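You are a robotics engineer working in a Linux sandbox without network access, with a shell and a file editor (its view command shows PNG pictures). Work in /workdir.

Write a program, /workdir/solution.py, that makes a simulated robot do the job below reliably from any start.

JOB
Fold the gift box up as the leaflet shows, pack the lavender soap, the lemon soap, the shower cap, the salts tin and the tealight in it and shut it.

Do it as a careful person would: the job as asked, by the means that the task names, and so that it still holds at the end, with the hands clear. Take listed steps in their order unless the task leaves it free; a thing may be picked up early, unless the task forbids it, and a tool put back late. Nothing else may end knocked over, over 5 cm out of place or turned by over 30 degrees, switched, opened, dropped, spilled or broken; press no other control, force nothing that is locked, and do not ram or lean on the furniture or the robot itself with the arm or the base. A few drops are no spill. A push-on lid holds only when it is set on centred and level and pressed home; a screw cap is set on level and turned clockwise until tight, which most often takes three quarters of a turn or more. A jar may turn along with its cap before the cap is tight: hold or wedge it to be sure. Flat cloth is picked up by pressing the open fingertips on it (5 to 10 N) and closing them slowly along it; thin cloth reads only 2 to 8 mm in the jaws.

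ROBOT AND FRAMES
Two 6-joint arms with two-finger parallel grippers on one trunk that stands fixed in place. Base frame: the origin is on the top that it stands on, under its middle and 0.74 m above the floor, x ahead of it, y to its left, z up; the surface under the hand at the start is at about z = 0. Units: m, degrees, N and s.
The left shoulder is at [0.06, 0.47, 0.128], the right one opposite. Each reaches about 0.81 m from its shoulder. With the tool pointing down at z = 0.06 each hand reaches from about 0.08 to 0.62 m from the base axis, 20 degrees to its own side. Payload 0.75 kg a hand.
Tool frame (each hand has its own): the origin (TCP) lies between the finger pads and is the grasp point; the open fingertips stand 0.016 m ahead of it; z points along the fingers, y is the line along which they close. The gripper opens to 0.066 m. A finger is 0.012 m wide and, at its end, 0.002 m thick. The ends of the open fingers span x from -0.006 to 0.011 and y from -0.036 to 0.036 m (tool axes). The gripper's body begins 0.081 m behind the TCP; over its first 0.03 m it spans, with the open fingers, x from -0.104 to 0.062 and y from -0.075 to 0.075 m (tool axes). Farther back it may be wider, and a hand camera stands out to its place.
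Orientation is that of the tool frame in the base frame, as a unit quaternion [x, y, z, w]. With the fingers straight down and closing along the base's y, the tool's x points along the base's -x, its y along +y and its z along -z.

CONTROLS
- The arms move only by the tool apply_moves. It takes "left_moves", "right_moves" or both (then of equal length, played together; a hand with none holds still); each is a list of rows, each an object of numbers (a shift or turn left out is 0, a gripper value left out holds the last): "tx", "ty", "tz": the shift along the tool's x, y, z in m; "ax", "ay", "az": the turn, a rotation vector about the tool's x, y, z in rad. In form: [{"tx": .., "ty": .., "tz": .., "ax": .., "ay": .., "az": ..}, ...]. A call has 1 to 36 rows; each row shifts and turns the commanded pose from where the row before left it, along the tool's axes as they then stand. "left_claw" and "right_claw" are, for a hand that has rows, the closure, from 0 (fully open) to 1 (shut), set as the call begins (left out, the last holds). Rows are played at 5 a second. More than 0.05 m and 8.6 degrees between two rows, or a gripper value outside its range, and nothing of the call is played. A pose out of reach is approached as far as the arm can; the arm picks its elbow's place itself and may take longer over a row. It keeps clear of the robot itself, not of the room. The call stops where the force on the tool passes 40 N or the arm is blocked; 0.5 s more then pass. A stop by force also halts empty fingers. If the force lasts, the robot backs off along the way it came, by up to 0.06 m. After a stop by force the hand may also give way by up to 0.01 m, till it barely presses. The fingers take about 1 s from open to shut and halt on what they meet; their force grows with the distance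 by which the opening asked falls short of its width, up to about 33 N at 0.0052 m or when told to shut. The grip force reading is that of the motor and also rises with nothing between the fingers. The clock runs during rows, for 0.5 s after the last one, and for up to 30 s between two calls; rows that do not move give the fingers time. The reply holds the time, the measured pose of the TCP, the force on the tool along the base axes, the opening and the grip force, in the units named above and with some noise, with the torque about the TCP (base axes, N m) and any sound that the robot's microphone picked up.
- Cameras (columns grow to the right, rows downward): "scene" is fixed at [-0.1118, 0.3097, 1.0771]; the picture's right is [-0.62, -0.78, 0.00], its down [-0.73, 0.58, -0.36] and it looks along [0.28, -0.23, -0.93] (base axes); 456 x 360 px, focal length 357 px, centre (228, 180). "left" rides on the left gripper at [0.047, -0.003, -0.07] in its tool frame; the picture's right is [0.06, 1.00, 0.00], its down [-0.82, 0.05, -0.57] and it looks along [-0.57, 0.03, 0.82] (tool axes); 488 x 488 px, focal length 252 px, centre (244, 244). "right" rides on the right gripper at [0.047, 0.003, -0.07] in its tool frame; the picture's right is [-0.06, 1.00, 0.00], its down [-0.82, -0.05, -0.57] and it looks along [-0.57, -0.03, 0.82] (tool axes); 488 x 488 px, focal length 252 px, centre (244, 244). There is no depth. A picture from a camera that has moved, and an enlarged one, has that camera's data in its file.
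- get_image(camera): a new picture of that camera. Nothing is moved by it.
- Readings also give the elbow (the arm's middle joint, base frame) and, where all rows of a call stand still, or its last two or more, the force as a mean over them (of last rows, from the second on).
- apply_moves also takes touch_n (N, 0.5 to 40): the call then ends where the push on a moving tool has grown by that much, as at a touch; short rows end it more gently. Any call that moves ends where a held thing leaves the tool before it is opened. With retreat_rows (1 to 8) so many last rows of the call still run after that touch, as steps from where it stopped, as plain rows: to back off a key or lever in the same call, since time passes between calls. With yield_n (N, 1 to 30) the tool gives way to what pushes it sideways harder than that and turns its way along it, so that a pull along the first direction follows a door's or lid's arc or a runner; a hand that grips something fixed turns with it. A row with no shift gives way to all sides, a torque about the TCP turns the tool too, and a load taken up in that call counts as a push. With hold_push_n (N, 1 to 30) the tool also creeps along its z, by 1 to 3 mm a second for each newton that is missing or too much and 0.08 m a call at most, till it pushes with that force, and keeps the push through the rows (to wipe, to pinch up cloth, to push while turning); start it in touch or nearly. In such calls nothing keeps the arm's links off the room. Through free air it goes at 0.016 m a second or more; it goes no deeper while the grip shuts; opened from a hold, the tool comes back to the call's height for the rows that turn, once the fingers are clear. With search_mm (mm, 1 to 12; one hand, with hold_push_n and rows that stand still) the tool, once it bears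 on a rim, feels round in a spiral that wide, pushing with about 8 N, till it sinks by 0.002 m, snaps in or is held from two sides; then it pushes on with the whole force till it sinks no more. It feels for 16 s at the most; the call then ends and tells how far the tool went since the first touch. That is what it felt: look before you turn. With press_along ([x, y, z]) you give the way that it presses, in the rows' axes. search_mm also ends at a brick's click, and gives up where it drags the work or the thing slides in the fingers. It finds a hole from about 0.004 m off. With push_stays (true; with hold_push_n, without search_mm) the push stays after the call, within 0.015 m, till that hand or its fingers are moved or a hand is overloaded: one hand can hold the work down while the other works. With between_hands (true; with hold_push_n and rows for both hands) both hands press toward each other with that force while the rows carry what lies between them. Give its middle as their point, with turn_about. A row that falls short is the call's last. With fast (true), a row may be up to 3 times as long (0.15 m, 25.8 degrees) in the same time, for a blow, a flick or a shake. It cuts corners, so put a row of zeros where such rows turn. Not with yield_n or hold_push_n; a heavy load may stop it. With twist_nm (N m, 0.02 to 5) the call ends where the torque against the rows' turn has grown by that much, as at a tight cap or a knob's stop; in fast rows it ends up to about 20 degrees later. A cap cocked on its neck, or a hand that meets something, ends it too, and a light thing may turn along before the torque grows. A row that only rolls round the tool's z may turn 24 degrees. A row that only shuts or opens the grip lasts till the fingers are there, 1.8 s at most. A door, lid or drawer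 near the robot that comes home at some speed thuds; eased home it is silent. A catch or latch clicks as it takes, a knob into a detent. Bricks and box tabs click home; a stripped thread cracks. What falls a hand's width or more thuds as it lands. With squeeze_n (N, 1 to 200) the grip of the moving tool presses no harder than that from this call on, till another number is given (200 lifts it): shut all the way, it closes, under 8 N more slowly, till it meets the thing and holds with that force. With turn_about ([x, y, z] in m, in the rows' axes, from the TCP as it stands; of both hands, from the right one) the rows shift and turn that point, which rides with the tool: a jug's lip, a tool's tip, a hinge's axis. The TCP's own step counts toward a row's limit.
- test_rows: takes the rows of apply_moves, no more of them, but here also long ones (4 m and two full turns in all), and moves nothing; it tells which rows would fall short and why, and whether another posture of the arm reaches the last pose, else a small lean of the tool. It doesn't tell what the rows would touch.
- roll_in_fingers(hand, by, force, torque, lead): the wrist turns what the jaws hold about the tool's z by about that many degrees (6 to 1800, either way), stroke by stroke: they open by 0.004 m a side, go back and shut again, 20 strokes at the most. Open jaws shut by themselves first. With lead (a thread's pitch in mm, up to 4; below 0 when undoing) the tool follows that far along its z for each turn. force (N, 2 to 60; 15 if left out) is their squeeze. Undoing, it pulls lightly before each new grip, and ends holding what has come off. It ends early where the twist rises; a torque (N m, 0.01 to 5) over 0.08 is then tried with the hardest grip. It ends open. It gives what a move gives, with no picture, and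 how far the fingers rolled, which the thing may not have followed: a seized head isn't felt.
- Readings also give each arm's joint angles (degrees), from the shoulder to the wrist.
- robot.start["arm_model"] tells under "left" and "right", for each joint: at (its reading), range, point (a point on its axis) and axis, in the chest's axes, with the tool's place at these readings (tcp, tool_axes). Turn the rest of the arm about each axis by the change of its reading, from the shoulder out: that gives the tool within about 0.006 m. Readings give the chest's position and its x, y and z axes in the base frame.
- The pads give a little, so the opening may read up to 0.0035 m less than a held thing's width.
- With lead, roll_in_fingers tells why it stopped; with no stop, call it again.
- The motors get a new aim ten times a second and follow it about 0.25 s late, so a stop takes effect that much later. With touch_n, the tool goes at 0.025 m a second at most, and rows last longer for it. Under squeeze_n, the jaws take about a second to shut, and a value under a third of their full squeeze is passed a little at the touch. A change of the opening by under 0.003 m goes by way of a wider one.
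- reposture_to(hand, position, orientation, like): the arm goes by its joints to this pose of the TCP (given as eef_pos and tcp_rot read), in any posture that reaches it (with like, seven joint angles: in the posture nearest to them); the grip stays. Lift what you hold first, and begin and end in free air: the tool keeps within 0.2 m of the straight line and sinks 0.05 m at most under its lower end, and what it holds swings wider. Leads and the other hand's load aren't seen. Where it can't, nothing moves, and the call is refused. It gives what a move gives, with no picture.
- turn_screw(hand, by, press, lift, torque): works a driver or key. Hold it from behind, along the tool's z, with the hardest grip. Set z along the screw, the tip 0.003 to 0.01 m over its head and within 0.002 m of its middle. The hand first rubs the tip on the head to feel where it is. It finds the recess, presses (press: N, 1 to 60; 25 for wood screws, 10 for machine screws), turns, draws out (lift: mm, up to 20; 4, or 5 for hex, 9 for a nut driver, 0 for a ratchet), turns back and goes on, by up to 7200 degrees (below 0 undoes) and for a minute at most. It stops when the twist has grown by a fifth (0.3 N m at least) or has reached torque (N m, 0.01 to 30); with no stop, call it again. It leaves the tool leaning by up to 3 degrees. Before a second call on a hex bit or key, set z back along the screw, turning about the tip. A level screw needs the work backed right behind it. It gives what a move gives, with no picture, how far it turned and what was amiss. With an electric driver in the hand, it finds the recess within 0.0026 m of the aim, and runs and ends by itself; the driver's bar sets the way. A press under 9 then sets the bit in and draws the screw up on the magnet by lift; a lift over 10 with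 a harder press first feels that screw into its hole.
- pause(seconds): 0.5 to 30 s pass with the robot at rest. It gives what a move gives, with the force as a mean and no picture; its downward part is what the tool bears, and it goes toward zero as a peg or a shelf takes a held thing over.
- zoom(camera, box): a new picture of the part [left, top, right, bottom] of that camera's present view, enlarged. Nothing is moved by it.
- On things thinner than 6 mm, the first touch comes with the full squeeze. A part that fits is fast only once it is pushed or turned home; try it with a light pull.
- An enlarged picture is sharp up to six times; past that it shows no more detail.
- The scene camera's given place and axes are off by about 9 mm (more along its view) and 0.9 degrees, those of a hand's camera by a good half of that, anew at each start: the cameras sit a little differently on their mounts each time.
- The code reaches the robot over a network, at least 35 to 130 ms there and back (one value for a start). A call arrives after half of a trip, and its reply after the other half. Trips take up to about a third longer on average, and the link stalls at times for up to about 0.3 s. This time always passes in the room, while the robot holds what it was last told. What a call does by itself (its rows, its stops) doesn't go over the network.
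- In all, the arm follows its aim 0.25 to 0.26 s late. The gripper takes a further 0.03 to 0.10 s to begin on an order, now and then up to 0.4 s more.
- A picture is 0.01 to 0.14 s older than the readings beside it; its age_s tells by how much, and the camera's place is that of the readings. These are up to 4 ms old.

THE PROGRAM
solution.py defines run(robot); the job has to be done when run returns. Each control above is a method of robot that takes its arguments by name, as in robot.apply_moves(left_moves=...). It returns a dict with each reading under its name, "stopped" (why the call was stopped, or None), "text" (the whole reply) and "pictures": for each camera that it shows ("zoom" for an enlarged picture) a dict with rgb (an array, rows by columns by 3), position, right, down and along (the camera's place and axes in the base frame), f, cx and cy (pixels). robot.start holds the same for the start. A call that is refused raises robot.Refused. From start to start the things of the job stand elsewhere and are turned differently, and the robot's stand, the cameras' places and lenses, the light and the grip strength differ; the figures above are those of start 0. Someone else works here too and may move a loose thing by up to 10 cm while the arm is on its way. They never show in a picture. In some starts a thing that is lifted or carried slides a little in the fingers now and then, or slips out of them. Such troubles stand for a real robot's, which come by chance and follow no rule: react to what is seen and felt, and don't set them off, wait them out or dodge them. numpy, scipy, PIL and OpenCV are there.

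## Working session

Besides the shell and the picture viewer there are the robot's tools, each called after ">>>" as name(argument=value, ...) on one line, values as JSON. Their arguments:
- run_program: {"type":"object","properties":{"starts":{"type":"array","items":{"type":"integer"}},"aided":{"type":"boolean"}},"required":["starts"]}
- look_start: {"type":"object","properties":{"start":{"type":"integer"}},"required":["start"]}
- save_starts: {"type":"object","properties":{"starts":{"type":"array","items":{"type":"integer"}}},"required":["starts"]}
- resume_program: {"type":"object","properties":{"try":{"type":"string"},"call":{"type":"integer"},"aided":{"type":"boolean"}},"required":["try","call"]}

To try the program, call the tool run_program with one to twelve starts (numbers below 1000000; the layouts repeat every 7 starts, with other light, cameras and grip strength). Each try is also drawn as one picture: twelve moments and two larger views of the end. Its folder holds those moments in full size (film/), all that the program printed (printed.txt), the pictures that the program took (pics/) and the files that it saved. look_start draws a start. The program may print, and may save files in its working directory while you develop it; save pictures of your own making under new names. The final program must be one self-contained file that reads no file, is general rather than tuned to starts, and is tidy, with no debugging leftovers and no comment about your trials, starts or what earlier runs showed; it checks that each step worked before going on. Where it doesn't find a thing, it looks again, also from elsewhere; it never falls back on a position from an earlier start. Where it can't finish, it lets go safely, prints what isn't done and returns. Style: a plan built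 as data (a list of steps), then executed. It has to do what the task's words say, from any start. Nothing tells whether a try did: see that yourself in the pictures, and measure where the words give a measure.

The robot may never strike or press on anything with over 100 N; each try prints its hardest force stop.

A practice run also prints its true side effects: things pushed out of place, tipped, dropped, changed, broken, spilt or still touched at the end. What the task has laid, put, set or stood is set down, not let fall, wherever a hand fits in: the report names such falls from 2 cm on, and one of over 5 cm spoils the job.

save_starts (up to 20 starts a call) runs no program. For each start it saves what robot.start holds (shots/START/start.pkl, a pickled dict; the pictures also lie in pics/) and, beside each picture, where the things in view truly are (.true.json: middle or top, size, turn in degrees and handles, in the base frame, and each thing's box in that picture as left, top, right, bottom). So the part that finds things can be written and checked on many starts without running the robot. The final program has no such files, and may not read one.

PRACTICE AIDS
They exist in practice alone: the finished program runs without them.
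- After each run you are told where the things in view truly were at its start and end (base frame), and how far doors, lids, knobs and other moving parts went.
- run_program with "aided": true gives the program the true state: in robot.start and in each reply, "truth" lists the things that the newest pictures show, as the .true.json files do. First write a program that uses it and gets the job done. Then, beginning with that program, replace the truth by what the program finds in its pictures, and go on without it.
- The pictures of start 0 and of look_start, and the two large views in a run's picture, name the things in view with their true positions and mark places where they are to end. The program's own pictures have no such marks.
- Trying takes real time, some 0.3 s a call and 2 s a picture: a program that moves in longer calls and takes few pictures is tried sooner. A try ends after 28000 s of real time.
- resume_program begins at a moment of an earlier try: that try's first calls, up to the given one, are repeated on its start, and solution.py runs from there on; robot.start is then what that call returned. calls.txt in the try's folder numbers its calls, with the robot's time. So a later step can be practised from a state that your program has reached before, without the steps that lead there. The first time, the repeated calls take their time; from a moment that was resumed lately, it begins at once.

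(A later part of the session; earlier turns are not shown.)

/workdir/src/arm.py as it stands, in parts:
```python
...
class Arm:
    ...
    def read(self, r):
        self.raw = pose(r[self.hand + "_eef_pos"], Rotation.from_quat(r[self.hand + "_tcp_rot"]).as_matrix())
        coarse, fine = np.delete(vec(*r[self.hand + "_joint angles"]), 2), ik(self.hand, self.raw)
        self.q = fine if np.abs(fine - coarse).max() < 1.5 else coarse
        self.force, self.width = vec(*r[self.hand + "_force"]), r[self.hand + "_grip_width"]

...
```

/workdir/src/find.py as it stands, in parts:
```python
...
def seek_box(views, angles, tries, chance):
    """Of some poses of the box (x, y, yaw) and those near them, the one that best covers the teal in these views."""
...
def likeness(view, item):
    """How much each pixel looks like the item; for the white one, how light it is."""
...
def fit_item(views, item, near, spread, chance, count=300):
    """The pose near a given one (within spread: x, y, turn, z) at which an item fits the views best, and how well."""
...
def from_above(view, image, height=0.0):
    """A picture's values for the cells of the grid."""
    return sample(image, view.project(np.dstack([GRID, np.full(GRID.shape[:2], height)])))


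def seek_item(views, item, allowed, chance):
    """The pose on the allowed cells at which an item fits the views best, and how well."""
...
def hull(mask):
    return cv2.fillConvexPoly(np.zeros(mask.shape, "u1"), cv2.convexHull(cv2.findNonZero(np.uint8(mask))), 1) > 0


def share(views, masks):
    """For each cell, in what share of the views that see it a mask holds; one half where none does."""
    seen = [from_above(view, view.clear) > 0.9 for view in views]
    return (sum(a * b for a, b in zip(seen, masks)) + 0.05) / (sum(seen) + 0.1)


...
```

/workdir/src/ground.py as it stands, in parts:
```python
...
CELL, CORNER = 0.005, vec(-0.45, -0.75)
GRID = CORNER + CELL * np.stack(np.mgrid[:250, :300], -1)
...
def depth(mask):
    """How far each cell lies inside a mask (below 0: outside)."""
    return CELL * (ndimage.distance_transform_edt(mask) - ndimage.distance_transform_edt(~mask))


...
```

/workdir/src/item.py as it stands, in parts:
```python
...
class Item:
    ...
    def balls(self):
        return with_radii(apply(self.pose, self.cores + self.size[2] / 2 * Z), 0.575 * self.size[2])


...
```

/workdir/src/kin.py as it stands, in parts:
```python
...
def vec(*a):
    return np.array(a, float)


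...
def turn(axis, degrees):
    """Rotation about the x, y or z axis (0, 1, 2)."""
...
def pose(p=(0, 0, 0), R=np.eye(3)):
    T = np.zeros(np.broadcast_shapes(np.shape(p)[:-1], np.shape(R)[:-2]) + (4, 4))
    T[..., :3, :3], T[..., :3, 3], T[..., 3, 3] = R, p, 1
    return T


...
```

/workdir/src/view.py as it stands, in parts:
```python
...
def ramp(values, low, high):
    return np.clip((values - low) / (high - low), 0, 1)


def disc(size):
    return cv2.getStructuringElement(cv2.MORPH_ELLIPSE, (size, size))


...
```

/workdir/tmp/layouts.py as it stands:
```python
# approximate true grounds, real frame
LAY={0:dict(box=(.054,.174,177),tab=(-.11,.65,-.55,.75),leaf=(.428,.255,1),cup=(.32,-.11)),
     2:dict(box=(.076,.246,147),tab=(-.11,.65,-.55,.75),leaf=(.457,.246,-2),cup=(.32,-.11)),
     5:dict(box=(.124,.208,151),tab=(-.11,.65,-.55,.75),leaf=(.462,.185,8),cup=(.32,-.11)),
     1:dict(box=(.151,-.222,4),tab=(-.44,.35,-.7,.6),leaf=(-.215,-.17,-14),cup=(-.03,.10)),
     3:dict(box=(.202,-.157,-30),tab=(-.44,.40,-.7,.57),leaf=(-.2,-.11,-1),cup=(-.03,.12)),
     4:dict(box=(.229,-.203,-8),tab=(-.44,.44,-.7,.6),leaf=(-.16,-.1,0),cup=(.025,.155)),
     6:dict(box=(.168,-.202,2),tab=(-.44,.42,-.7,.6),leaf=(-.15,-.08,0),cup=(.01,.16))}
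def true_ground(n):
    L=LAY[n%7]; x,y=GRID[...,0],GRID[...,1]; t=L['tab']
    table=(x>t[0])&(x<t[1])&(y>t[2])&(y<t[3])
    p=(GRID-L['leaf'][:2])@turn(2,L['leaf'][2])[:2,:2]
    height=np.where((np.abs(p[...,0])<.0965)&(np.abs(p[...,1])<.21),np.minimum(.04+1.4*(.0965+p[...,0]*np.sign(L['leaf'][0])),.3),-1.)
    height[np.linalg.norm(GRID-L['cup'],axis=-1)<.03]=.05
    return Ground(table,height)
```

```bash
cd /workdir; cat src/ops.py src/dev.py
```

```text
# ---------------------------------------------------------------- folding
class Team:
    """One hand works on the card while the other pins it; poses and forces are given in the box frame."""

    def __init__(self, cell, hand, work, hold):
        self.cell, self.hand, self.holder, self.work, self.hold = cell, hand, OTHER[hand], work, hold

    def engage(self, width):
        cell, box = self.cell, self.cell.box
        cell.bring({self.hand: (box @ raised(self.work.keys[0], 0.035), width),
                    self.holder: (box @ raised(self.hold.keys[0], 0.035), 0)})
        cell.confirm(self.hand, box)
        cell.press({self.holder: cell.box @ self.hold.keys[0]})

    def lead(self, path, push=NONE, brace=None, claw=None, **limits):
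        cell, R = self.cell, self.cell.box[:3, :3]
        paths, pushes = {self.hand: [cell.box @ T for T in path]}, {self.hand: R @ push}
        if brace is not None:
            paths[self.holder], pushes[self.holder] = [cell.arms[self.holder].aim], R @ brace - (14 + 1.5 * np.linalg.norm(brace)) * Z
        cell.play(paths, pushes, None if claw is None else {self.hand: claw}, **limits)

    def place(self):
        return np.linalg.inv(self.cell.box) @ self.cell.arms[self.hand].pose

    def look(self, **expected):
        self.cell.expect(expected)
        self.cell.look(self.hand)


def meet_edge(team, lever, force):
    """Set the outer fingertip on the table, and let it glide up to a flap's cut edge."""
    team.lead([lever.rim(0, 0.007, height) for height in (0.014, 0.008, 0.004, 0.0015, 0)], -3 * Z)
    team.cell.touched(team.hand, lever.rim(0, 0.007))
    away = (team.place()[:3, 3] - lever.rim(0)[:3, 3]) @ lever.out
    team.lead([lever.rim(0, share * away) for share in (1, 1, 0.75, 0.5, 0.25, 0)], -7 * lever.out - 4 * Z, 4 * lever.out)
    team.lead([lever.rim(0)], -force * lever.out - 2 * Z)


def nudge(team, lever, force):
    """Lift a flat flap a little by friction on its cut edge; its crease then keeps it just off the table."""
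    arm = team.cell.arms[team.hand]
    meet_edge(team, lever, force)
    low = arm.pose[2, 3]
    for height in (0.003, 0.004, 0.005, 0.0065):
        team.lead([lever.rim(0, 0, height)], -force * lever.out)
        if arm.pose[2, 3] - low > 0.002:
            break
    team.lead([lever.rim(0, 0, height)], -0.4 * force * lever.out)
    team.lead([lever.rim(0, more, height) for more in (0.004, 0.011)])


def scuff(team, lever, hinges, top=40):
    """Open a flat flap so far that it stays open by enough for a fingertip to fit under it."""
    cell = team.cell
    for force in (7, 8, 6, 9, 7):
        nudge(team, lever, force)
        meet_edge(team, lever, 10)
        team.lead([lever.rim(a, tilt=12) for a in top * vec(0.12, 0.3, 0.5, 0.75, 1, 1, 1, 1, 1)], -9 * lever.out)
        team.look(**{name: (top / len(hinges), 20) for name in hinges})
        lifted = sum(cell.angles[name] for name in hinges) > 22
        team.lead([lever.rim(top, 0.012, tilt=12), lever.rim(25, 0.014)], brace=NONE)
        if lifted:
            return
    raise Trouble("the flap does not come up")


def bite(team, lever):
    """Get the outer fingertip under a flap that stands a little open."""
    team.lead([lever.rim(0, more, height) for more, height in ((0.011, 0.008), (0.007, 0.002), (0.002, 0.001), (-0.004, 0.001))],
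              -3 * lever.out, NONE, OPEN)


def fold_flap(team, name, top, dwell):
    """Fold a flap over far enough that it springs back to upright."""
    lever = team.work.lever
    scuff(team, lever, [name])
    bite(team, lever)
    team.lead([lever.face(a, OPEN) for a in (13, 26, 39, 52, 65)], -3 * lever.out)
    team.lead([lever.face(65, width) for width in np.linspace(OPEN, NARROW, 4)[1:]], -2 * lever.out, claw=NARROW)
    team.lead([lever.face(a) for a in np.linspace(65, top, 9)[1:]], -2 * lever.out)
    team.look(**{name: (top - 8, 10)})
    team.cell.wait(dwell)
    team.lead([lever.face(a) for a in np.linspace(top, 80, 6)[1:]] + [lever.finger(0.022, 0.075, 12, NARROW)])
    team.look(**{name: (0.6 * top - 5, 10)})


def tuck_ear(team, name, top, dwell):
    """Take an ear by its upper edge and turn it in far enough that it springs back to square."""
    cell, roll = team.cell, team.work.roll
    start = max(cell.angles[name], -15)

    def swing(a, b):
        return [ear_pose(name, angle, roll) for angle in np.linspace(a, b, int(abs(b - a) / 8) + 2)[1:]]
    grip = ear_pose(name, start, roll, cell.angles["side" + name[-1]])
    team.lead([raised(grip, height) for height in (0.035, 0.024, 0.012, 0)])
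    cell.jaws(team.hand, 0, squeeze_n=200)
    team.lead(swing(start, top))
    cell.wait(dwell)
    team.lead(swing(top, 88))
    cell.jaws(team.hand, NARROW)
    team.lead([raised(ear_pose(name, 88, roll), height) for height in (0.02, 0.04)])
    team.look(**{name: (85, 12)})


def crease_back(team, name, top):
    """Lift the lid by a wing, so that it is the back wall's crease that bends, and let it down again."""
    cell, side, roll = team.cell, team.work.side, team.work.roll
    team.lead([raised(wing_pose(side, 0, roll), height) for height in (0.035, 0.024, 0.012, 0)])
    cell.jaws(team.hand, 0, squeeze_n=20)
    team.lead([wing_pose(side, a, roll) for a in np.linspace(3, top, 10)], brace=NONE)
    cell.wait(3)
    team.lead([wing_pose(side, a, roll) for a in np.linspace(top, 25, 6)[1:]])
    cell.jaws(team.hand, NARROW)
    team.lead([pose(vec(0, -0.2, 1) * height) @ wing_pose(side, 25, roll) for height in (0.02, 0.04, 0.06)])
    team.look(back=(18, 10))


def stand_front(team):
    """Stand the front wall up, with the fingerpad for a ramp, and break the first crease of the wall top."""
    cell, edge, wall = team.cell, team.work.lever, team.work.wall
    scuff(team, edge, ["inner", "top"], 36)
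    team.lead(wall.through(OPEN, (124, 10, 15), (120, 3, 25), (113, 1.5, 25), (106, 1.5, 25)), -1.5 * wall.out)
    team.lead(wall.through(OPEN, (103, 15, 25), (97, 28, 25), (88, 42, 25), (74, 55, 25)), -2 * wall.out)
    team.lead(wall.through(OPEN, (55, 64, 24), (36, 72, 21), (18, 77, 18), (1, 78, 15)), -wall.out)
    team.lead(wall.through(OPEN, (-7, 77, 15), (-14, 74, 15), (-20, 68, 15), (-23, 60, 15), (-24, 53, 15)), -3 * wall.out - 3 * Z, 3 * wall.out)
    cell.wait(4)
    team.lead(wall.through(OPEN, (-20, 68, 15), (0, 80, 15), (30, 85, 15), (60, 105, 15), (95, 108, 20)), brace=NONE)
    team.look(front=(40, 15), top=(52, 20), inner=(10, 20))


def roll_front(team):
    """With one finger outside the front wall, lead the inner wall over with the other, and pinch its tabs home."""
    cell, wall = team.cell, team.work.wall
    team.lead(wall.through(0.045, (95, 108, 20), (110, 80, 26), (105, 52, 26)), claw=0.045)
    team.lead(wall.through(0.045, (88, 52, 26), (70, 52, 26), (55, 49, 26), (40, 46, 26)), brace=NONE)
    team.lead(wall.through(0.045, (30, 43, 26), (20, 41, 26), (10, 41, 26), (2, 41, 26)))
    team.lead(wall.through(0.04, (2, 41, 20), (2, 41, 12), (2, 41, 5)), claw=0.04)
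    team.lead(wall.through(0.035, (2, 34, 0)), claw=0.035)
    team.lead(wall.through(0.03, (2, 26, 0), (2, 18, 0), (2, 8, 0)), claw=0.03)
    team.lead(wall.through(0.018, (2, 8, 0)), claw=0.018)
    clicks = cell.clicks
    team.lead(wall.through(0, *[(-2, 8, 0)] * 4), claw=0, squeeze_n=200)
    for _ in range(6):
        if cell.clicks >= clicks + 2:
            break
        team.lead(wall.through(0, *[(-2, 8, tilt) for tilt in (4, 8, 4, 0, -4, -8, -4, 0) * 2]))
    team.lead(wall.through(0, *[(-2, 9, 0)] * 3), claw=NARROW)
    team.lead(wall.through(0, (-2, 30, 0), (-2, 55, 0), (-2, 80, 0)))
    team.look(front=(88, 10), top=(82, 15), inner=(97, 20))


import pickle, time
np.set_printoptions(precision=4,suppress=True,linewidth=160)
def say(*a):
    with open('log.txt','a') as f: print(*a,file=f)
class Counter:
    def __init__(s,robot,n=0): s.r=robot; s.n=n; s.start=robot.start; s.Refused=robot.Refused
    def __getattr__(s,k):
        def f(**kw):
            out=getattr(s.r,k)(**kw); s.n+=1; return out
        return f
exec(open('/workdir/tmp/layouts.py').read())
class Lab(Motion):
    def __init__(s,robot,state=None):
        Motion.__init__(s,Counter(robot))
        s.arms['left'].offset=vec(0.33,-0.48,0.42,0.29,-1.07,2.6); s.arms['right'].offset=vec(-0.45,0.23,-0.41,0.45,0.57,1.77)
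        s.ground=true_ground(4); s.items={a[0]:Item(*a) for a in ITEMS}
        for t in json.load(open('/workdir/shots/4/pics/000_scene.true.json'))['things']: s.put(t)
        if state:
            d=pickle.load(open('/workdir/runs/%s/st%d.pkl'%state,'rb')); s.robot.n=state[1]
            for h in SIGN: d['arms'][h].pop('aim',0); s.arms[h].__dict__.update(d['arms'][h])
            s.box=d['box']; s.angles.update(d['angles'])
            for k,v in d['items'].items():
                if v.ndim==2: s.items[k].pose=v
                else: s.items[k].pose[:2,3]=v[:2]
    def put(s,t):
        if t['name'] in s.items: i=s.items[t['name']]; i.pose=raised(flat(*t['centre'][:2],t['yaw']),t['centre'][2]-i.size[2]/2)
    def save(s):
        pickle.dump(dict(arms={h:a.__dict__ for h,a in s.arms.items()},box=s.box,angles=s.angles,items={k:v.pose for k,v in s.items.items()}),open('st%d.pkl'%s.robot.n,'wb'))
    def play(s,paths,*a,**k):
        try: Motion.play(s,paths,*a,**k)
        finally:
            for h in paths:
                A=s.arms[h]; T=A.pose; B=s.box[:3,:3].T
                say(s.robot.n,h[0],'t%.0f'%s.reply['t'],'err',np.round(B@(T-paths[h][-1])[:3,3]*1000,1),'F',np.round(B@A.force),'w',round(A.width*1000,1),s.reply['stopped'] or '',[l for l in s.reply['text'].split(chr(10)) if 'click' in l or 'sound' in l or 'hear' in l] or '')
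                if np.linalg.norm((T-paths[h][-1])[:3,3])>.02: say('TEXT',[l for l in s.reply['text'].split(chr(10)) if 'reach' in l],np.round(A.q))
            s.save()
        if s.verbose: s.look(s.verbose)
    verbose=None
    def expect(s,e): pass
    def touched(s,*a): pass
    def slid(s,box):
        for i in s.items.values():
            if s.holds(i): i.pose=box@np.linalg.inv(s.box)@i.pose
        s.box=box; say('  * slide to',box[:2,3],round(yaw_of(box),1))
    def confirm(s,hand,box): s.look(hand)
    def spot(s,hand,item):
        s.look(hand); say('  * item',item.name,item.pose[:3,3],round(yaw_of(item.pose)),'in box',apply(np.linalg.inv(s.box),item.pose[:3,3]))
    def grasp_seen(s,hand,item,grasp): s.look(hand); say('  * held',item.name,(np.linalg.inv(item.pose)@s.arms[hand].pose)[:3,3]); return grasp
    def look(s,cam='scene'):
        r=s.robot.get_image(camera=cam)
        for x in r['truth']: s.put(x)
        t={x['name'][9:]:x for x in r['truth'] if x['name'].startswith('gift box')}
        if '' in t:
            ys=[t['']['yaw']]
            for k,o in (('front wall',180),('back wall',0),('right side',-90),('left side',90),('lid',0)):
                if k in t: ys.append((angle_of(t[k]['axis'][1],t[k]['axis'][0])-o+180)%360-180)
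            s.box=flat(*t['']['centre'][:2],np.mean([y for y in ys if abs(y-ys[0])<1.2]))
        seen={}
        for k,x in t.items():
            if 'now' in x:
                k=k.replace('lid ','').replace('wall top','top').replace(' wall','')
                k=k[6:]+'+' if k.startswith('right') else k[5:]+'-' if k.startswith('left') else k
                if abs(x['now']-s.angles.get(k,0))>.35: seen[k]=x['now']
                s.angles[k]=x['now']
        say('  *',s.robot.n,cam,s.box[:2,3],round(yaw_of(s.box),1),t['']['tilt'] if '' in t else None,seen)
        s.save()
import json
```

```bash
cd /workdir; cat src/view.py src/belief.py
```

```text
# ---------------------------------------------------------------- pictures
def ramp(values, low, high):
    return np.clip((values - low) / (high - low), 0, 1)


def disc(size):
    return cv2.getStructuringElement(cv2.MORPH_ELLIPSE, (size, size))


def sample(image, uv):
    """Values of a picture at these places; 0 outside."""
    flat_uv = np.float32(uv - 0.5).reshape(-1, 2)
    padded = np.resize(flat_uv, (len(flat_uv) // 1000 + 1, 1000, 2))
    values = cv2.remap(image, padded, None, cv2.INTER_LINEAR).reshape((-1,) + image.shape[2:])
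    return values[:len(flat_uv)].reshape(uv.shape[:-1] + image.shape[2:])


def camera_pose(picture):
    return pose(picture["position"], Rotation.from_matrix(np.c_[picture["right"], picture["down"], picture["along"]]).as_matrix())


class View:
    """A picture with its colours sorted: teal is the card, and where it is dark the robot hides what lies behind."""

    def __init__(self, camera, picture, q=None):
        self.camera, self.q, self.pose = camera, q, camera_pose(picture)
        self.f, self.centre = picture["f"], vec(picture["cx"], picture["cy"])
        rgb = cv2.GaussianBlur(np.float32(picture["rgb"]), (0, 0), 0.6)
        plain = (rgb.min(2) > 0.72 * rgb.max(2)) & (rgb.min(2) > 90) & (rgb.max(2) < 252)
        white = np.median(rgb[plain], 0) if plain.sum() > 3000 else np.ones(3)
        self.rgb = rgb * np.float32(white.mean() / white)
        self.hsv = cv2.cvtColor(self.rgb / 255, cv2.COLOR_RGB2HSV)
        red, green, blue = np.moveaxis(self.rgb, 2, 0)
        self.tint = green - red - np.maximum(blue - 1.15 * green, 0)
        self.teal = ramp(self.tint / (green + red + 20), 0.08, 0.24)
        dark = np.uint8((self.rgb.max(2) < (62 if camera in SIGN else 85)) & (self.teal < 0.5))
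        self.clear = np.float32(1 - cv2.dilate(cv2.morphologyEx(dark, cv2.MORPH_OPEN, disc(7)), disc(5)))

    def hide_fingers(self, tool, width):
        """Leave out what the camera's own gripper hides."""
        for s in (1, -1):
            outline = vec((0.02, 0.017, -0.022), (0.011, -0.001, 0.017), (-0.002, -0.0015, 0.017), (-0.03, 0.006, -0.064))
            uv = self.project(apply(tool, (outline + width / 2 * Y) * (1, s, 1)))
            corners = np.r_[uv, [(uv[-1, 0], 2000), (2000 * s, 2000), (2000 * s, uv[0, 1])]]
            cv2.fillPoly(self.clear, [np.int32(corners)], 0)

    def hide(self, balls):
        """Leave out what lies behind these balls."""
        depths = (balls[:, :3] - self.pose[:3, 3]) @ self.pose[:3, 2]
        ahead = depths > 0.05
        for uv, radius in zip(self.project(balls[ahead, :3]), self.f * balls[ahead, 3] / depths[ahead]):
            cv2.circle(self.clear, np.int32(uv).tolist(), int(radius) + 1, 0, -1)

    def project(self, points):
        local = (points - self.pose[:3, 3]) @ self.pose[:3, :3]
        return np.clip(self.centre + self.f * local[..., :2] / np.maximum(local[..., 2:], 1e-4), -9000, 9000)

    def rays(self, uv):
        return np.concatenate([(uv - self.centre) / self.f, np.ones(uv.shape[:-1] + (1,))], -1) @ self.pose[:3, :3].T

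    def pixels(self, step):
        rows, columns = self.clear.shape
        return np.mgrid[step / 2:columns:step, step / 2:rows:step].reshape(2, -1).T

    def normals(self, points, directions):
        """Where edges through these points lie in the picture, and the directions square to them."""
        uv = self.project(points)
        along = self.project(points + 1e-4 * directions) - uv
        return uv, along[:, ::-1] * (1, -1) / (np.linalg.norm(along, axis=1)[:, None] + 1e-9)

    def leverage(self, points, normals):
        """How far each edge moves along its normal in the picture, for each part of a twist of its point."""
        local = (points - self.pose[:3, 3]) @ self.pose[:3, :3]
        slope = np.c_[normals, -(normals * local[:, :2]).sum(1) / local[:, 2]] * (self.f / local[:, 2:])
        slope = slope @ self.pose[:3, :3].T
        return np.c_[np.cross(points, slope), slope]


STEPS = np.arange(-44, 44.1, 1.0)


def find_steps(tint, inner, clear, uv, normals, reach):
    """How far along each normal a region ends, and whether it was found to end within reach."""
    steps = STEPS[np.abs(STEPS) <= reach.max(initial=0) + 4]
    line = uv[:, None] + steps[:, None] * normals[:, None]
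    tint, inner, clear = (sample(image, line) for image in (tint, inner, clear))
    fall = tint[:, 2:-4] - tint[:, 4:-2], tint[:, 1:-5] - tint[:, 3:-3], tint[:, 3:-3] - tint[:, 5:-1]
    drop = np.maximum(inner[:, :-6], inner[:, 1:-5]) - np.minimum(inner[:, 4:-2], inner[:, 5:-1])
    far = np.abs(steps[3:-3]) / (reach[:, None] + 1)
    valid = (drop > 0.45) & (fall[0] > fall[1]) & (fall[0] >= fall[2]) & (fall[0] > 6) & (clear[:, :-6] * clear[:, 6:] > 0.9)
    best = np.argmax(valid * (far < 1) * (1.5 - far) * drop, 1)
    here, before, after = (a[np.arange(len(uv)), best] for a in fall)
    found = (valid & (far < 1)).any(1)
    return steps[3:-3][best] + 0.5 * (after - before) / np.maximum(2 * here - before - after, 1e-3) * found, found


# ---------------------------------------------------------------- how the card looks
def make_faces():
    """For each plate the planes that bound it, and which of them are printed teal rather than cut."""
    planes, printed = np.zeros((len(PLATES), 9, 4), "f4"), np.ones((len(PLATES), 9), bool)
    planes[:] = (0, 0, -1, 0)
    planes[:, 0] = (0, 0, 1, -CARD)
    for k, (_, outline) in enumerate(PLATES):
        for j, (a, b, normal) in enumerate(sides(outline), 2):
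            planes[k, j] = (*normal, 0, -normal @ a)
            printed[k, j] = any(inside(other, (a + b) / 2 + 0.0005 * normal) for _, other in PLATES)
    return planes, printed


PLANES, PRINTED = make_faces()
OWNER = np.array([NAMES.index(name) for name, _ in PLATES])
RIMS = np.array([(OWNER[k], x, y, z, dx, dy, 0) for k, (_, outline) in enumerate(PLATES)
                 for x, y, dx, dy in along_sides(outline, 0.007) for z in (0, CARD)])


def lineage(name):
    return [name] + lineage(PANELS[name][0]) if name else []


MOVED_BY = np.array([[hinge in lineage(name) for hinge in HINGES] for name in NAMES])


def cast(places, origin, rays):
    """For each ray, how far it goes till it meets the card, and whether it meets a teal face."""
    planes = (PLANES @ np.linalg.inv(places[OWNER])).astype("f4")
    height, rate = planes @ np.float32([*origin, 1]), planes[..., :3] @ np.float32(rays.T)
    way = -height[..., None] / np.where(np.abs(rate) < 1e-9, np.float32(1e-9), rate)
    entries = np.where(rate < 0, way, np.float32(0))
    entry = entries.max(1)
    entry[(entry >= np.where(rate < 0, np.float32(9), way).min(1)) | (entry == 0)] = np.inf
    plate, each = entry.argmin(0), np.arange(len(rays))
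    distance = entry[plate, each]
    return distance, PRINTED[plate, entries[plate, :, each].argmax(1)] & np.isfinite(distance)


def rim_points(places, rims):
    T = places[rims[:, 0].astype(int)]
    return np.einsum("nij,nj->ni", T[:, :3, :3], rims[:, 1:4]) + T[:, :3, 3], np.einsum("nij,nj->ni", T[:, :3, :3], rims[:, 4:])


def visible_rims(view, places):
    """The pieces of the card's edges where teal ends in this view, turned so that their normals point away from it."""
    uv, normals = view.normals(*rim_points(places, RIMS))
    seen = np.flatnonzero(sample(view.clear, uv + vec(-3.5, 3.5)[:, None, None] * normals).min(0) > 0.9)
    probes = uv[seen] + vec(-1, 1, -2.6, 2.6)[:, None, None] * normals[seen]
    distance, teal = (a.reshape(4, -1) for a in cast(places, view.pose[:3, 3], view.rays(probes).reshape(-1, 3)))
    own = (rim_points(places, RIMS[seen])[0] - view.pose[:3, 3]) @ view.pose[:3, 2]
    good = (teal[0] != teal[1]) & (teal[:2] == teal[2:]).all(0) & (distance.min(0) > own - 0.02)
    rims = RIMS[seen[good]]
    rims[teal[1, good], 4:] *= -1
    return rims


# ---------------------------------------------------------------- what is believed, and how surely
BOX, FOLDS = np.arange(3), 3 + np.arange(len(HINGES))
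MOUNT = {camera: 17 + 6 * k + np.arange(6) for k, camera in enumerate(("left", "right", "scene"))}
OFFSET = {hand: 35 + 12 * k + np.arange(6) for k, hand in enumerate(SIGN)}
SWAY = {hand: OFFSET[hand] + 6 for hand in SIGN}
SWAYING = vec(0.06, 0.12, 0.12, 0.15, 0.2, 0.2)


def twists(points, axes):
    """The twists of turns by one degree about these axes."""
    return np.radians(np.c_[axes, np.cross(points, axes)])


def shifts(directions):
    return np.c_[0 * directions, directions]


def finger_edges(width):
    """Points on the fingertips' outline as a hand's camera sees it, in the tool frame, and their directions."""
    lines = [((0.0087, 0.0004, 0), -X, (0.002, 0.008, 5)), ((-0.0013, 0.0004, 0), vec(-0.341, 0.09, -1), (0.003, 0.035, 10)),
             ((0.0087, 0.0021, 0), vec(-0.203, -0.431, 1), (-0.003, -0.028, 10))]
    edges = np.array([(vec(0, width / 2, 0.0156) + corner + t * way, way) for corner, way, span in lines for t in np.linspace(*span)])
    return np.r_[edges[:, 0], edges[:, 0] * (1, -1, 1)], np.r_[-edges[:, 1], edges[:, 1] * (1, -1, 1)]


class Belief:
    """A Kalman filter over the box's pose, the folds, the cameras' mounts and the errors of the joints."""

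    def __init__(self, start):
        self.x, spread = np.zeros(59), np.zeros(59)
        spread[BOX], spread[FOLDS], spread[MOUNT["scene"]] = (0.03, 0.03, 4), 0.1, [0.008, 0.008, 0.014] + [0.9] * 3
        self.mounts, self.last = {}, {}
        for hand in SIGN:
            spread[MOUNT[hand]], spread[OFFSET[hand]], spread[SWAY[hand]] = [0.004, 0.004, 0.006] + [0.35] * 3, (1.3, 0.7, 0.7, 3, 1.6, 2.5), SWAYING
            tool = pose(start[hand + "_eef_pos"], Rotation.from_quat(start[hand + "_tcp_rot"]).as_matrix())
            self.mounts[hand], self.last[hand] = np.linalg.inv(tool) @ camera_pose(start["pictures"][hand]), ik(hand, tool)
        self.P = np.diag(spread ** 2)

    def view(self, camera, picture):
        view = View(camera, picture)
        view.given = view.pose
        if camera in SIGN:
            view.q = ik(camera, view.given @ np.linalg.inv(self.mounts[camera]))
        self.aim(view, self.x)
        return view

    def tool(self, view, x):
        return fk(view.camera, view.q + x[OFFSET[view.camera]] + x[SWAY[view.camera]])

    def aim(self, view, x):
        """Put a view's camera where it truly is; returns what moves it, and by which twists."""
        mount, hand = x[MOUNT[view.camera]], view.camera
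        place, index, moves = view.given, MOUNT[view.camera], np.zeros((0, 6))
        if hand in SIGN:
            points, axes, tool = chain(hand, view.q + x[OFFSET[hand]] + x[SWAY[hand]])
            place, index = tool @ self.mounts[hand], np.r_[index, OFFSET[hand], SWAY[hand]]
            moves = np.tile(twists(points, axes), (2, 1))
        view.pose = place @ pose(mount[:3], expm(np.radians(mount[3:])))
        return index, np.r_[shifts(place[:3, :3].T), twists(view.pose[:3, 3], place[:3, :3].T), moves]

    def set(self, index, mean, spread):
        """Forget what was believed of some values."""
        self.P[index], self.P[:, index] = 0, 0
        self.x[index], self.P[index, index] = mean, np.square(spread)

    def blur(self, index, spread):
        self.P[index, index] += np.square(spread)

    def move(self, hand, q):
        """The part of the joints' errors that depends on the posture fades as the arm moves on."""
        kept, index = 0.95 * np.exp(-np.linalg.norm(q - self.last[hand]) / 40), SWAY[hand]
        self.x[index] *= kept
        self.P[index] *= kept
        self.P[:, index] *= kept
        self.blur(index, SWAYING * np.sqrt(1 - kept ** 2))
        self.last[hand] = q

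    def places(self, x):
        return flat(*x[BOX]) @ np.array(list(frames(dict(zip(HINGES, x[FOLDS]))).values()))

    def edges(self, view, x, rims):
        """Where pieces of the card's edges lie in a view, their normals, and how each value moves them."""
        places = self.places(x)
        index, moves = self.aim(view, x)
        points, directions = rim_points(places, rims)
        uv, normals = view.normals(points, directions)
        leverage = view.leverage(points, normals)
        pivots, axes = rim_points(places, CREASES)
        J = np.zeros((len(uv), len(x)))
        J[:, BOX] = leverage @ np.r_[shifts(np.array([X, Y])), twists(places[0, :3, 3], Z[None])].T
        J[:, FOLDS] = leverage @ twists(pivots, axes).T * MOVED_BY[rims[:, 0].astype(int)]
        J[:, index] = -leverage @ moves.T
        return uv, normals, J

    def solve(self, x, J, misses, noise, scale):
        """The values that best fit misses measured at x, with little heed to those beyond scale; and their covariance."""
        known, step = np.linalg.inv(self.P), 0 * x
        for _ in range(4):
            weights = 1 / noise ** 2 / (1 + ((misses - J @ step) / scale) ** 2) ** 2
            information = known + (J.T * weights) @ J
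            step = np.linalg.solve(information, J.T @ (weights * misses) + known @ (self.x - x))
            scale = np.maximum(0.7 * scale, 1.2)
        return x + step, np.linalg.inv(information)

    def settle(self, view, x, P, rounds):
        """Fit the card's edges to a view, beginning at x and seeking as far as P suggests."""
        for k, share in enumerate(rounds):
            if k % 2 == 0:
                self.aim(view, x)
                rims = visible_rims(view, self.places(x))
            uv, normals, J = self.edges(view, x, rims)
            reach = np.clip(share * np.sqrt(((J @ P) * J).sum(1)), 2.5, 40)
            misses, found = find_steps(view.tint, view.teal, view.clear, uv, normals, reach)
            noise = np.hypot(0.4, 0.0004 * np.linalg.norm(J[:, MOUNT[view.camera][:3]], axis=1)) * max(1, found.sum() / 25) ** 0.5
            x, fitted = self.solve(x, J[found], misses[found], noise[found], reach[found])
        return x, fitted

    def sight_fingers(self, views, width):
        """Find a hand camera's place on the gripper from the outline of the open fingertips."""
        view, index = copy.copy(views[0]), MOUNT[views[0].camera]
        light = np.max([v.rgb.max(2) for v in views], 0)
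        points, directions = finger_edges(width)
        x = self.x
        for reach in (30, 20, 10, 5, 3, 3):
            moves = self.aim(view, x)[1][:6]
            tool = self.tool(view, x)
            uv, normals = view.normals(apply(tool, points), directions @ tool[:3, :3].T)
            misses, found = find_steps(-light, ramp(light, 115, 70), 1 + 0 * light, uv, normals, np.full(len(uv), reach))
            J = np.zeros((len(uv), len(x)))
            J[:, index] = -view.leverage(apply(tool, points), normals) @ moves.T
            x, P = self.solve(x, J[found], misses[found], 0.8, reach)
        if found.mean() > 0.7:
            self.x, self.P = x, P
        return found.mean()

    def judge(self, view, x):
        """How well values explain a view: as a score, as the number of edges that fit, and of those that should."""
        self.aim(view, x)
        places = self.places(x)
        uv, normals, J = self.edges(view, x, visible_rims(view, places))
        reach = 1.5 + 0.0007 * np.linalg.norm(J[:, MOUNT[view.camera][:3]], axis=1)
        misses, found = find_steps(view.tint, view.teal, view.clear, uv, normals, reach)
        pixels = view.pixels(11 if view.camera in SIGN else 7)
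        teal = cast(places, view.pose[:3, 3], view.rays(pixels))[1]
        agreement = (sample(view.clear, pixels) * (2 * sample(view.teal, pixels) - 1)) @ teal
        surprise = (x - self.x) @ np.linalg.solve(self.P, x - self.x)
        return 1.4 * found.sum() - 0.4 * len(found) + agreement - surprise, found.sum(), len(found)

    def fit(self, view, chance):
        """The best of several fits to a view, from guesses spread as widely as the doubt; with its judgement."""
        doubt = np.sqrt(np.diag(self.P))[FOLDS]
        guesses = [self.x] + [self.x + k * self.P[j] / self.P[j, j] ** 0.5 for j in FOLDS[doubt > 7] for k in (-2, -1, 1, 2)]
        guesses += list(chance.multivariate_normal(self.x, self.P, 3))
        narrow = np.ones(len(self.x))
        narrow[FOLDS] = np.minimum(1, 7 / doubt)
        P = self.P * np.outer(narrow, narrow)
        fits = [self.settle(view, x, P, (2.2, 1.4, 0.8, 0.4))[0] for x in guesses]
        x = max(fits, key=lambda x: self.judge(view, x)[0])
        x, P = self.settle(view, x, P, (0.6, 0.3, 0.1, 0))
        return x, P, self.judge(view, x)


CREASES = np.array([(NAMES.index(name), *PANELS[name][1], CARD / 2, *PANELS[name][2], 0) for name in HINGES])
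```

```bash
cd /workdir; cat src/find.py tmp/survey_e.py tmp/vis.py tmp/t6.py
```

```text
# ---------------------------------------------------------------- finding things
def search(score, tries, spread, chance, rounds=6, keep=12):
    """Improve on some tries by scattering new ones ever closer round the best; returns the best ones and their scores."""
    scores = np.concatenate([score(chunk) for chunk in np.array_split(tries, len(tries) // 1000 + 1)])
    for k in range(rounds):
        best = np.argsort(-scores)[:keep]
        new = np.repeat(tries[best], 12, 0)
        new += chance.normal(size=new.shape) * spread * 0.6 ** k
        tries, scores = np.r_[tries[best], new], np.r_[scores[best], score(new)]
    return tries[scores.argmax()], scores.max()


def seek_box(views, angles, tries, chance):
    """Of some poses of the box (x, y, yaw) and those near them, the one that best covers the teal in these views."""
    points = card_points(angles)
    points = points[chance.permutation(len(points))[:200]]
    fields = [cv2.GaussianBlur(view.clear * (2.5 * view.teal - 1.5), (0, 0), 1.5) for view in views]

    def score(tries):
        placed = apply(flat(*tries.T), points)
        return sum(sample(field, view.project(placed)).mean(1) for view, field in zip(views, fields))
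    return search(score, tries, vec(0.015, 0.015, 5), chance, 7, 25)[0]


def likeness(view, item):
    """How much each pixel looks like the item; for the white one, how light it is."""
    hue, saturation, value = np.moveaxis(view.hsv, 2, 0)
    if item.hue is None:
        return 10 * np.log(view.rgb.min(2) + 20)
    off = np.abs((hue - item.hue + 180) % 360 - 180)
    return ramp(off, 22, 12) * ramp(saturation / item.saturation, 0.25, 0.65) * ramp(value, 0.15, 0.25)


def outline_match(view, field, item, poses):
    """For each pose of an item: how well its outline fits a view, summed over the outline, and how much of it is seen."""
    eye = apply(np.linalg.inv(poses), view.pose[:3, 3])
    facing = ((eye[:, None] - item.rim) * item.normals).sum(-1) > 0
    rim = item.rim + (item.size[2] - item.skirt * facing)[..., None] * Z
    least = 1.2 * np.linalg.norm(eye[0]) / view.f
    gaps = np.maximum(vec(0.001, 0.003, 0.006), least)[:, None, None, None] * item.normals
    inner, outer = (view.project(apply(poses, rim + s * gaps)) for s in (-1, 1))
    seen = sample(view.clear, inner) * sample(view.clear, outer)
    fit = np.clip(sample(field, inner) - sample(field, outer), -1, 1)
    if item.hue is None:
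        fit -= ramp(sample(view.hsv[..., 1], inner), 0.15, 0.3)
    else:
        fit = 0.75 * fit + 0.25 * ramp(np.linalg.norm(sample(view.rgb, inner) - sample(view.rgb, outer), axis=-1), 10, 70)
    return (fit * seen).mean((0, 2)), seen.mean((0, 2))


def fit_item(views, item, near, spread, chance, count=300):
    """The pose near a given one (within spread: x, y, turn, z) at which an item fits the views best, and how well."""
    fields = [likeness(view, item) for view in views]

    def placed(tries):
        return near @ pose(tries[:, [0, 1, 3]], turn(2, tries[:, 2]))

    def score(tries):
        fit, seen = np.sum([outline_match(view, field, item, placed(tries)) for view, field in zip(views, fields)], 0)
        return fit / np.maximum(seen, 0.6 * len(views) ** 0.5) - 0.01 * ((tries / (spread + 1e-9)) ** 2)[:, [0, 1, 3]].sum(1)
    spread = vec(*spread) * (1, 1, not item.round, 1)
    best, quality = search(score, spread * chance.uniform(-1, 1, (count, 4)), np.minimum(spread, (0.004, 0.004, 10, 0.004)), chance, 7, 6)
    return placed(best[None])[0], quality


def from_above(view, image, height=0.0):
    """A picture's values for the cells of the grid."""
    return sample(image, view.project(np.dstack([GRID, np.full(GRID.shape[:2], height)])))


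def seek_item(views, item, allowed, chance):
    """The pose on the allowed cells at which an item fits the views best, and how well."""
    total = 0
    for view in views:
        field, clear = (from_above(view, image, item.size[2]) for image in (likeness(view, item), view.clear))
        middle = cv2.blur(field, (5, 5))
        around = ndimage.percentile_filter(field, 70, footprint=disc(11) & ~np.pad(disc(7), 2)) if item.hue is None else 0
        total += np.clip(middle - around, -0.3, 1) * (cv2.blur(clear, (7, 7)) > 0.9)
    total = np.where(allowed & (total == ndimage.maximum_filter(total, 9)), total, -99)
    peaks = GRID.reshape(-1, 2)[np.argsort(-total.ravel())[:8 if item.hue is None else 2]]
    return max((fit_item(views, item, pose((*xy, 0)), (0.012, 0.012, 90, 0), chance, 120) for xy in peaks), key=lambda fit: fit[1])


def stamp(balls, margin):
    """The cells that lie under some balls."""
    return (cdist(GRID.reshape(-1, 2), balls[:, :2]) - balls[:, 3]).min(1).reshape(GRID.shape[:2]) < margin


def hull(mask):
    return cv2.fillConvexPoly(np.zeros(mask.shape, "u1"), cv2.convexHull(cv2.findNonZero(np.uint8(mask))), 1) > 0


def share(views, masks):
    """For each cell, in what share of the views that see it a mask holds; one half where none does."""
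    seen = [from_above(view, view.clear) > 0.9 for view in views]
    return (sum(a * b for a, b in zip(seen, masks)) + 0.05) / (sum(seen) + 0.1)


def map_table(views, middle):
    """The table: the plain stretch round a point on it, with all that lies on it."""
    plain = share(views, [from_above(view, view.hsv[..., 1]) < 0.16 for view in views])
    floor = share(views, [from_above(view, ramp(view.hsv[..., 1], 0.2, 0.24) * (1 - view.teal)) for view in views])
    labels, _ = ndimage.label(cv2.morphologyEx(np.uint8(plain > 0.7), cv2.MORPH_OPEN, disc(7)))
    near = labels[np.linalg.norm(GRID - middle, axis=-1) < 0.3]
    return ndimage.binary_fill_holes(hull(np.isin(labels, near[near > 0])) & (floor < 0.55))


def map_things(views, table, known, middle):
    """How high things stand that are not known; a large one is taken to slope back, away from the middle."""
    masks = []
    for view in views:
        sharp = cv2.morphologyEx(np.log(view.rgb.min(2) + 20), cv2.MORPH_GRADIENT, disc(3)) > 0.13
        marks = from_above(view, np.maximum(sharp, view.teal) * cv2.erode(view.clear, disc(5))) > 0.4
        masks.append(cv2.morphologyEx(np.uint8(marks & ~known & (depth(table) > 0.012)), cv2.MORPH_CLOSE, disc(11)))
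    things = cv2.morphologyEx(np.uint8((share(views, masks) > 0.55) & ~known), cv2.MORPH_OPEN, disc(5))
    labels, count = ndimage.label(things)
    height = np.full(table.shape, -1.0)
    for k in range(1, count + 1):
        cells = cv2.dilate(np.uint8(hull(labels == k)), disc(3)) > 0
        ahead = (GRID[cells] - middle) @ (turn(2, np.arange(0, 360, 2)) @ X)[:, :2].T
        behind = ahead[:, ahead.min(0).argmax()] - ahead.min(0).max()
        height[cells] = np.maximum(height[cells], np.minimum(0.04 + 1.4 * behind, 0.3) if cells.sum() > 400 else 0.05)
    return height
VIEWS=[((0.32, 0.29, 0.315), 180, -14), ((0.22, 0.24, 0.32), -90, 0), ((0.15, 0.22, 0.32), 0, 0), ((0.29, 0.13, 0.315), 90, -10)]
def run(robot):
    c=Motion(robot); log=[]
    far=np.min([np.linalg.norm(GRID-SHOULDER[h][:2],axis=-1) for h in SIGN],0)>0.22
    for a in c.arms.values(): far&=np.linalg.norm(GRID-a.pose[:2,3],axis=-1)>.08
    c.ground=Ground(far,np.where(far,.24,-1.))
    def shot(cam):
        r=robot.get_image(camera=cam); log.append(dict(cam=cam,pic=r['pictures'][cam],truth=r.get('truth'),q={h:a.q for h,a in c.arms.items()},raw={h:a.raw for h,a in c.arms.items()},w={h:a.width for h,a in c.arms.items()},t=c.reply['t']))
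    for k,(p,h,t) in enumerate(VIEWS):
        for hand,s in SIGN.items():
            d=turn(2,-s*h)@X
            c.travel(hand,aim(vec(*p)*(1,-s,1),leaning(d,t),np.cross(Z,d),(0,0,0)))
            shot(hand)
        if k in (0,2): shot('scene')
    c.rest(); shot('scene')
    pickle.dump(dict(start=robot.start,log=log),open('survey.pkl','wb'))
import os; os.environ['OPENBLAS_NUM_THREADS']='1'
import pickle,sys,json,time,glob
sys.path.insert(0,'/workdir/tmp'); from mont import mont
for n in ('kin','body','card','item','ground','view','belief','find'):
    f=f'/workdir/src/{n}.py'
    if os.path.exists(f): exec(compile(open(f).read(),f,'exec'))
np.set_printoptions(precision=2,suppress=True,linewidth=170)
def overlay(B,view,x,rgb):
    im=np.ascontiguousarray(rgb[...,::-1]); B.aim(view,x)
    uv,n,J=B.edges(view,x,visible_rims(view,B.places(x)))
    m,f=find_steps(view.tint,view.teal,view.clear,uv,n,np.full(len(uv),2.5))
    for u,o in zip(uv,f): cv2.circle(im,tuple(np.int32((u-.5)*16)),20,(0,255,255) if o else (0,0,255),-1,cv2.LINE_AA,4)
    return im
def survey_data(n): return pickle.load(open(f'/workdir/runs/077_start{n}/survey.pkl','rb'))
def truth_of(d):
    T={}
    for r in d['log']:
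        for t in r['truth']: T[t['name']]=t
    return T
def calibrated(n):
    f=f'/workdir/tmp/cal{n}.pkl'; d=survey_data(n); T=truth_of(d); B=Belief(d['start']); t=T['gift box']; B.set(BOX,vec(*t['centre'][:2],t['yaw']),(.02,.02,2))
    ch=np.random.default_rng(0); V=[B.view(r['cam'],r['pic']) for r in d['log']]
    if os.path.exists(f): B.x,B.P=pickle.load(open(f,'rb'))
    else:
        for h in SIGN: B.sight_fingers([v for v in V if v.camera==h],.0658)
        for v in V:
            if v.camera in SIGN: B.move(v.camera,v.q)
            B.x,B.P,j=B.fit(v,ch)
        pickle.dump((B.x,B.P),open(f,'wb'))
    for v,r in zip(V,d['log']):
        B.aim(v,B.x); v.arms=r['q']
        if v.camera in SIGN: v.hide_fingers(B.tool(v,B.x),.0658)
    return d,T,B,V
STARTS=(0,1,2,3,4,5,6,7,10,16)
exec(open('/workdir/tmp/vis.py').read()+open('/workdir/tmp/layouts.py').read())
ims=[];ch=np.random.default_rng(0)
POSTS=np.array([(0,0,z,.05 if z<.07 else .03) for z in np.arange(.02,1,.02)])
for n in list(map(int,sys.argv[1:])) or STARTS:
    d,T,B,V=calibrated(n); t0=time.time(); box=flat(*B.x[BOX]); t=T['gift box']
    sc=[B.view('scene',r['pic']) for r in d['log'] if r['cam']=='scene']
    for v in sc: v.pose=v.given
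    b=seek_box(sc[-2:],{},np.mgrid[-.1:.5:.035,-.45:.46:.035,-180:180:12].reshape(3,-1).T,ch); out='%d box %s %.1fs |'%(n,np.round((b-B.x[BOX]+(0,0,180))%(9,9,360)*0+(b-B.x[BOX])*(1000,1000,1)),time.time()-t0)
    for v in V:
        v.hide(np.concatenate([POSTS]+[balls(h,q,OPEN) for h,q in v.arms.items() if h!=v.camera]))
    table=map_table(V,box[:2,3]); card=stamp(with_radii(apply(box,card_points({})),0),.02)
    stands=stamp(np.array([(*xy,0,r) for xy,r,_ in STANDS]),.0)
    items=[Item(*a) for a in ITEMS]; known=card|stands; allowed=table&~stands
    for i in items:
        i.pose,q=seek_item(V,i,allowed,ch); t=T[i.name]; known=known|stamp(i.balls,.02); allowed&=~stamp(i.balls,.012)
        out+=' %s %.0f,%.0f,%.0f q%.2f'%(i.name[:3],*(i.pose[:2,3]-t['centre'][:2])*1000,0 if i.round else (yaw_of(i.pose)-t['yaw']+90)%180-90,q)
    out+=' next %.2f'%seek_item(V,i,allowed,ch)[1]
    H=map_things(V,table,known,box[:2,3]); print(out,'%.1fs'%(time.time()-t0))
    im=np.uint8(sum(from_above(v,v.rgb*v.clear[...,None]) for v in V)/(sum(from_above(v,v.clear) for v in V)+.01)[...,None]*.9)[...,::-1].copy()
    im[H>0]=im[H>0]*.5+np.c_[0*H[H>0],H[H>0]*400,0*H[H>0]+120]
    g=true_ground(n)
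    for m,c in ((table,(255,0,0)),(g.distance[...,0]==0,(0,255,0))): cv2.drawContours(im,cv2.findContours(np.uint8(m),cv2.RETR_LIST,1)[0],-1,c,1)
    ims.append(im[::-1,::-1]); pickle.dump((table,H),open(f'/workdir/tmp/ground{n}.pkl','wb'))
mont(ims,5,'/workdir/tmp/a.png',1.05)
```

```bash
cd /workdir; python3 - <<'E'
s=open('src/find.py').read()
a=s.index('def seek_item'); b=s.index('def hull')
s=s[:a]+'''def seek_item(views, item, allowed, chance):
    """The pose on the allowed cells at which an item fits the views best, and how well."""
    reach = item.size[1] / 2 - 0.006, np.linalg.norm(item.rim, axis=1).max() + 0.006
    rings = np.rint(vec(*reach)[:, None, None] * (turn(2, np.arange(0, 360, 30)) @ X)[:, :2] / CELL).astype(int)
    fit, seen = 0, 0
    for view in views:
        field, clear = (from_above(view, image, item.size[2]) for image in (likeness(view, item), view.clear))
        for steps in zip(*rings):
            (inner, a), (outer, b) = ([np.roll(image, -step, (0, 1)) for image in (field, clear)] for step in steps)
            fit, seen = fit + np.clip(inner - outer, -1, 1) * a * b, seen + a * b
    total = np.where(allowed, fit / (seen + 12), -1)
    total[total < ndimage.maximum_filter(total, 9)] = -1
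    peaks = GRID.reshape(-1, 2)[np.argsort(-total.ravel())[:4 if item.hue is None else 1]]
    return max((fit_item(views, item, pose((*xy, 0)), (0.012, 0.012, 90, 0), chance, 120) for xy in peaks), key=lambda fit: fit[1])


def stamp(balls, margin):
    """The cells that lie under some balls."""
    mask = np.zeros(GRID.shape[:2], "u1")
    for x, y, _, radius in balls:
        cv2.circle(mask, np.int32((vec(x, y) - CORNER)[::-1] / CELL + 0.5).tolist(), round((radius + margin) / CELL), 1, -1)
    return mask > 0


'''+s[b:]
a=s.index('def map_table')
s=s[:a]+'''def morph(mask, how, size):
    return cv2.morphologyEx(np.uint8(mask), how, disc(size)) > 0


def map_table(views, middle):
    """The table: the plain stretch round a point on it, up to the straight edges beyond which the floor shows."""
    plain = share(views, [from_above(view, view.hsv[..., 1]) < 0.16 for view in views])
    floor = share(views, [from_above(view, ramp(view.hsv[..., 1], 0.2, 0.24) * (1 - view.teal)) for view in views]) > 0.55
    labels, _ = ndimage.label(morph(plain > 0.7, cv2.MORPH_OPEN, 7))
    near = labels[np.linalg.norm(GRID - middle, axis=-1) < 0.3]
    table = ndimage.binary_fill_holes(hull(np.isin(labels, near[near > 0])) & ~floor)
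    border = table & morph(floor & ~table, cv2.MORPH_DILATE, 5)
    for _ in range(4):
        ahead = np.rint((GRID[border] - middle) @ COMPASS.T / CELL).astype(int)
        votes = np.array([np.bincount(a[a > 0], minlength=300) for a in ahead.T])
        way, steps = np.unravel_index(votes.argmax(), votes.shape)
        if votes.max() > 45:
            beyond = (GRID - middle) @ COMPASS[way] - steps * CELL
            table, border = table & (beyond < CELL), border & (beyond < -3 * CELL)
    return table


def map_things(views, table, known, middle):
    """How high things stand that are not known; a large one is taken to slope back, away from the middle."""
    masks, inner = [], ~known & (depth(table) > 0.02)
    for view in views:
        sharp = cv2.morphologyEx(np.log(view.rgb.min(2) + 20), cv2.MORPH_GRADIENT, disc(3)) > 0.13
        marks = from_above(view, np.maximum(sharp, view.teal) * cv2.erode(view.clear, disc(5))) > 0.4
        masks.append(morph(marks & inner, cv2.MORPH_CLOSE, 11))
    things = morph((share(views, masks) > 0.55) & inner, cv2.MORPH_OPEN, 5)
    labels, _ = ndimage.label(things)
    large = things & (np.bincount(labels.ravel())[labels] > 300)
    groups, count = ndimage.label(morph(large, cv2.MORPH_DILATE, 31))
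    height = np.where(morph(things, cv2.MORPH_DILATE, 3), 0.05, -1.0)
    for k in range(1, count + 1):
        cells = morph(hull(large & (groups == k)), cv2.MORPH_DILATE, 3)
        ahead = (GRID[cells] - middle) @ COMPASS.T
        height[cells] = np.minimum(0.05 + 1.4 * (ahead[:, ahead.min(0).argmax()] - ahead.min(0).max()), 0.3)
    return height
'''
s=s.replace('''def search(score''','''COMPASS = (turn(2, np.arange(360)) @ X)[:, :2]


def search(score''',1)
open('src/find.py','w').write(s)
s=open('tmp/t6.py').read()
s=s.replace("b=seek_box(sc[-2:],{},np.mgrid[-.1:.5:.035,-.45:.46:.035,-180:180:12].reshape(3,-1).T,ch); out='%d box %s %.1fs |'%(n,np.round((b-B.x[BOX]+(0,0,180))%(9,9,360)*0+(b-B.x[BOX])*(1000,1000,1)),time.time()-t0)","out='%d'%n")
open('tmp/t6.py','w').write(s)
E
python3 tmp/t6.py
```

```text
0 sho 5,-1,-0 q0.73 lav 5,-1,-1 q0.71 lem 6,-0,1 q0.81 sal 5,-1,0 q0.87 tea 5,-1,0 q0.98 next 0.62 10.7s
1 sho 0,-3,1 q0.83 lav -0,-3,-1 q0.86 lem -2,-3,-1 q0.88 sal -1,-2,0 q0.91 tea 0,-3,0 q0.97 next 0.68 9.5s
2 sho 3,3,0 q0.85 lav 3,1,0 q0.83 lem 4,3,1 q0.89 sal 1,3,0 q0.93 tea 4,1,0 q0.85 next 0.56 9.5s
3 sho 104,-699,-75 q0.10 lav -580,-1021,-83 q0.02 lem 243,-433,44 q0.11 sal -515,-399,0 q0.17 tea -421,-448,0 q0.75 next 0.71 9.0s
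4 sho 5,-1,0 q0.78 lav 4,-0,-2 q0.88 lem 1,0,-1 q0.91 sal 3,-1,0 q0.95 tea 3,-5,0 q0.87 next 0.68 8.6s
5 sho -2,-2,-0 q0.79 lav -2,-1,0 q0.78 lem -1,-1,-0 q0.88 sal -1,-0,0 q0.92 tea 0,0,0 q0.74 next 0.62 8.4s
6 sho -333,-567,-39 q0.06 lav -236,-971,-35 q-0.00 lem 316,-479,-52 q0.04 sal -404,-194,0 q0.34 tea -386,-389,0 q0.69 next 0.83 10.6s
7 sho 5,-4,-1 q0.72 lav 5,-5,-1 q0.69 lem 5,-2,0 q0.79 sal 5,-3,0 q0.90 tea 5,-3,0 q0.97 next 0.57 7.9s
10 sho 11,-3,-1 q0.78 lav 10,1,-1 q0.94 lem 9,-1,-1 q0.93 sal 8,-0,0 q0.94 tea 9,-4,0 q0.90 next 0.69 8.2s
16 sho 3,3,-1 q0.73 lav 2,3,1 q0.75 lem 2,4,-0 q0.83 sal 1,4,0 q0.91 tea 3,4,0 q0.87 next 0.65 8.6s
```

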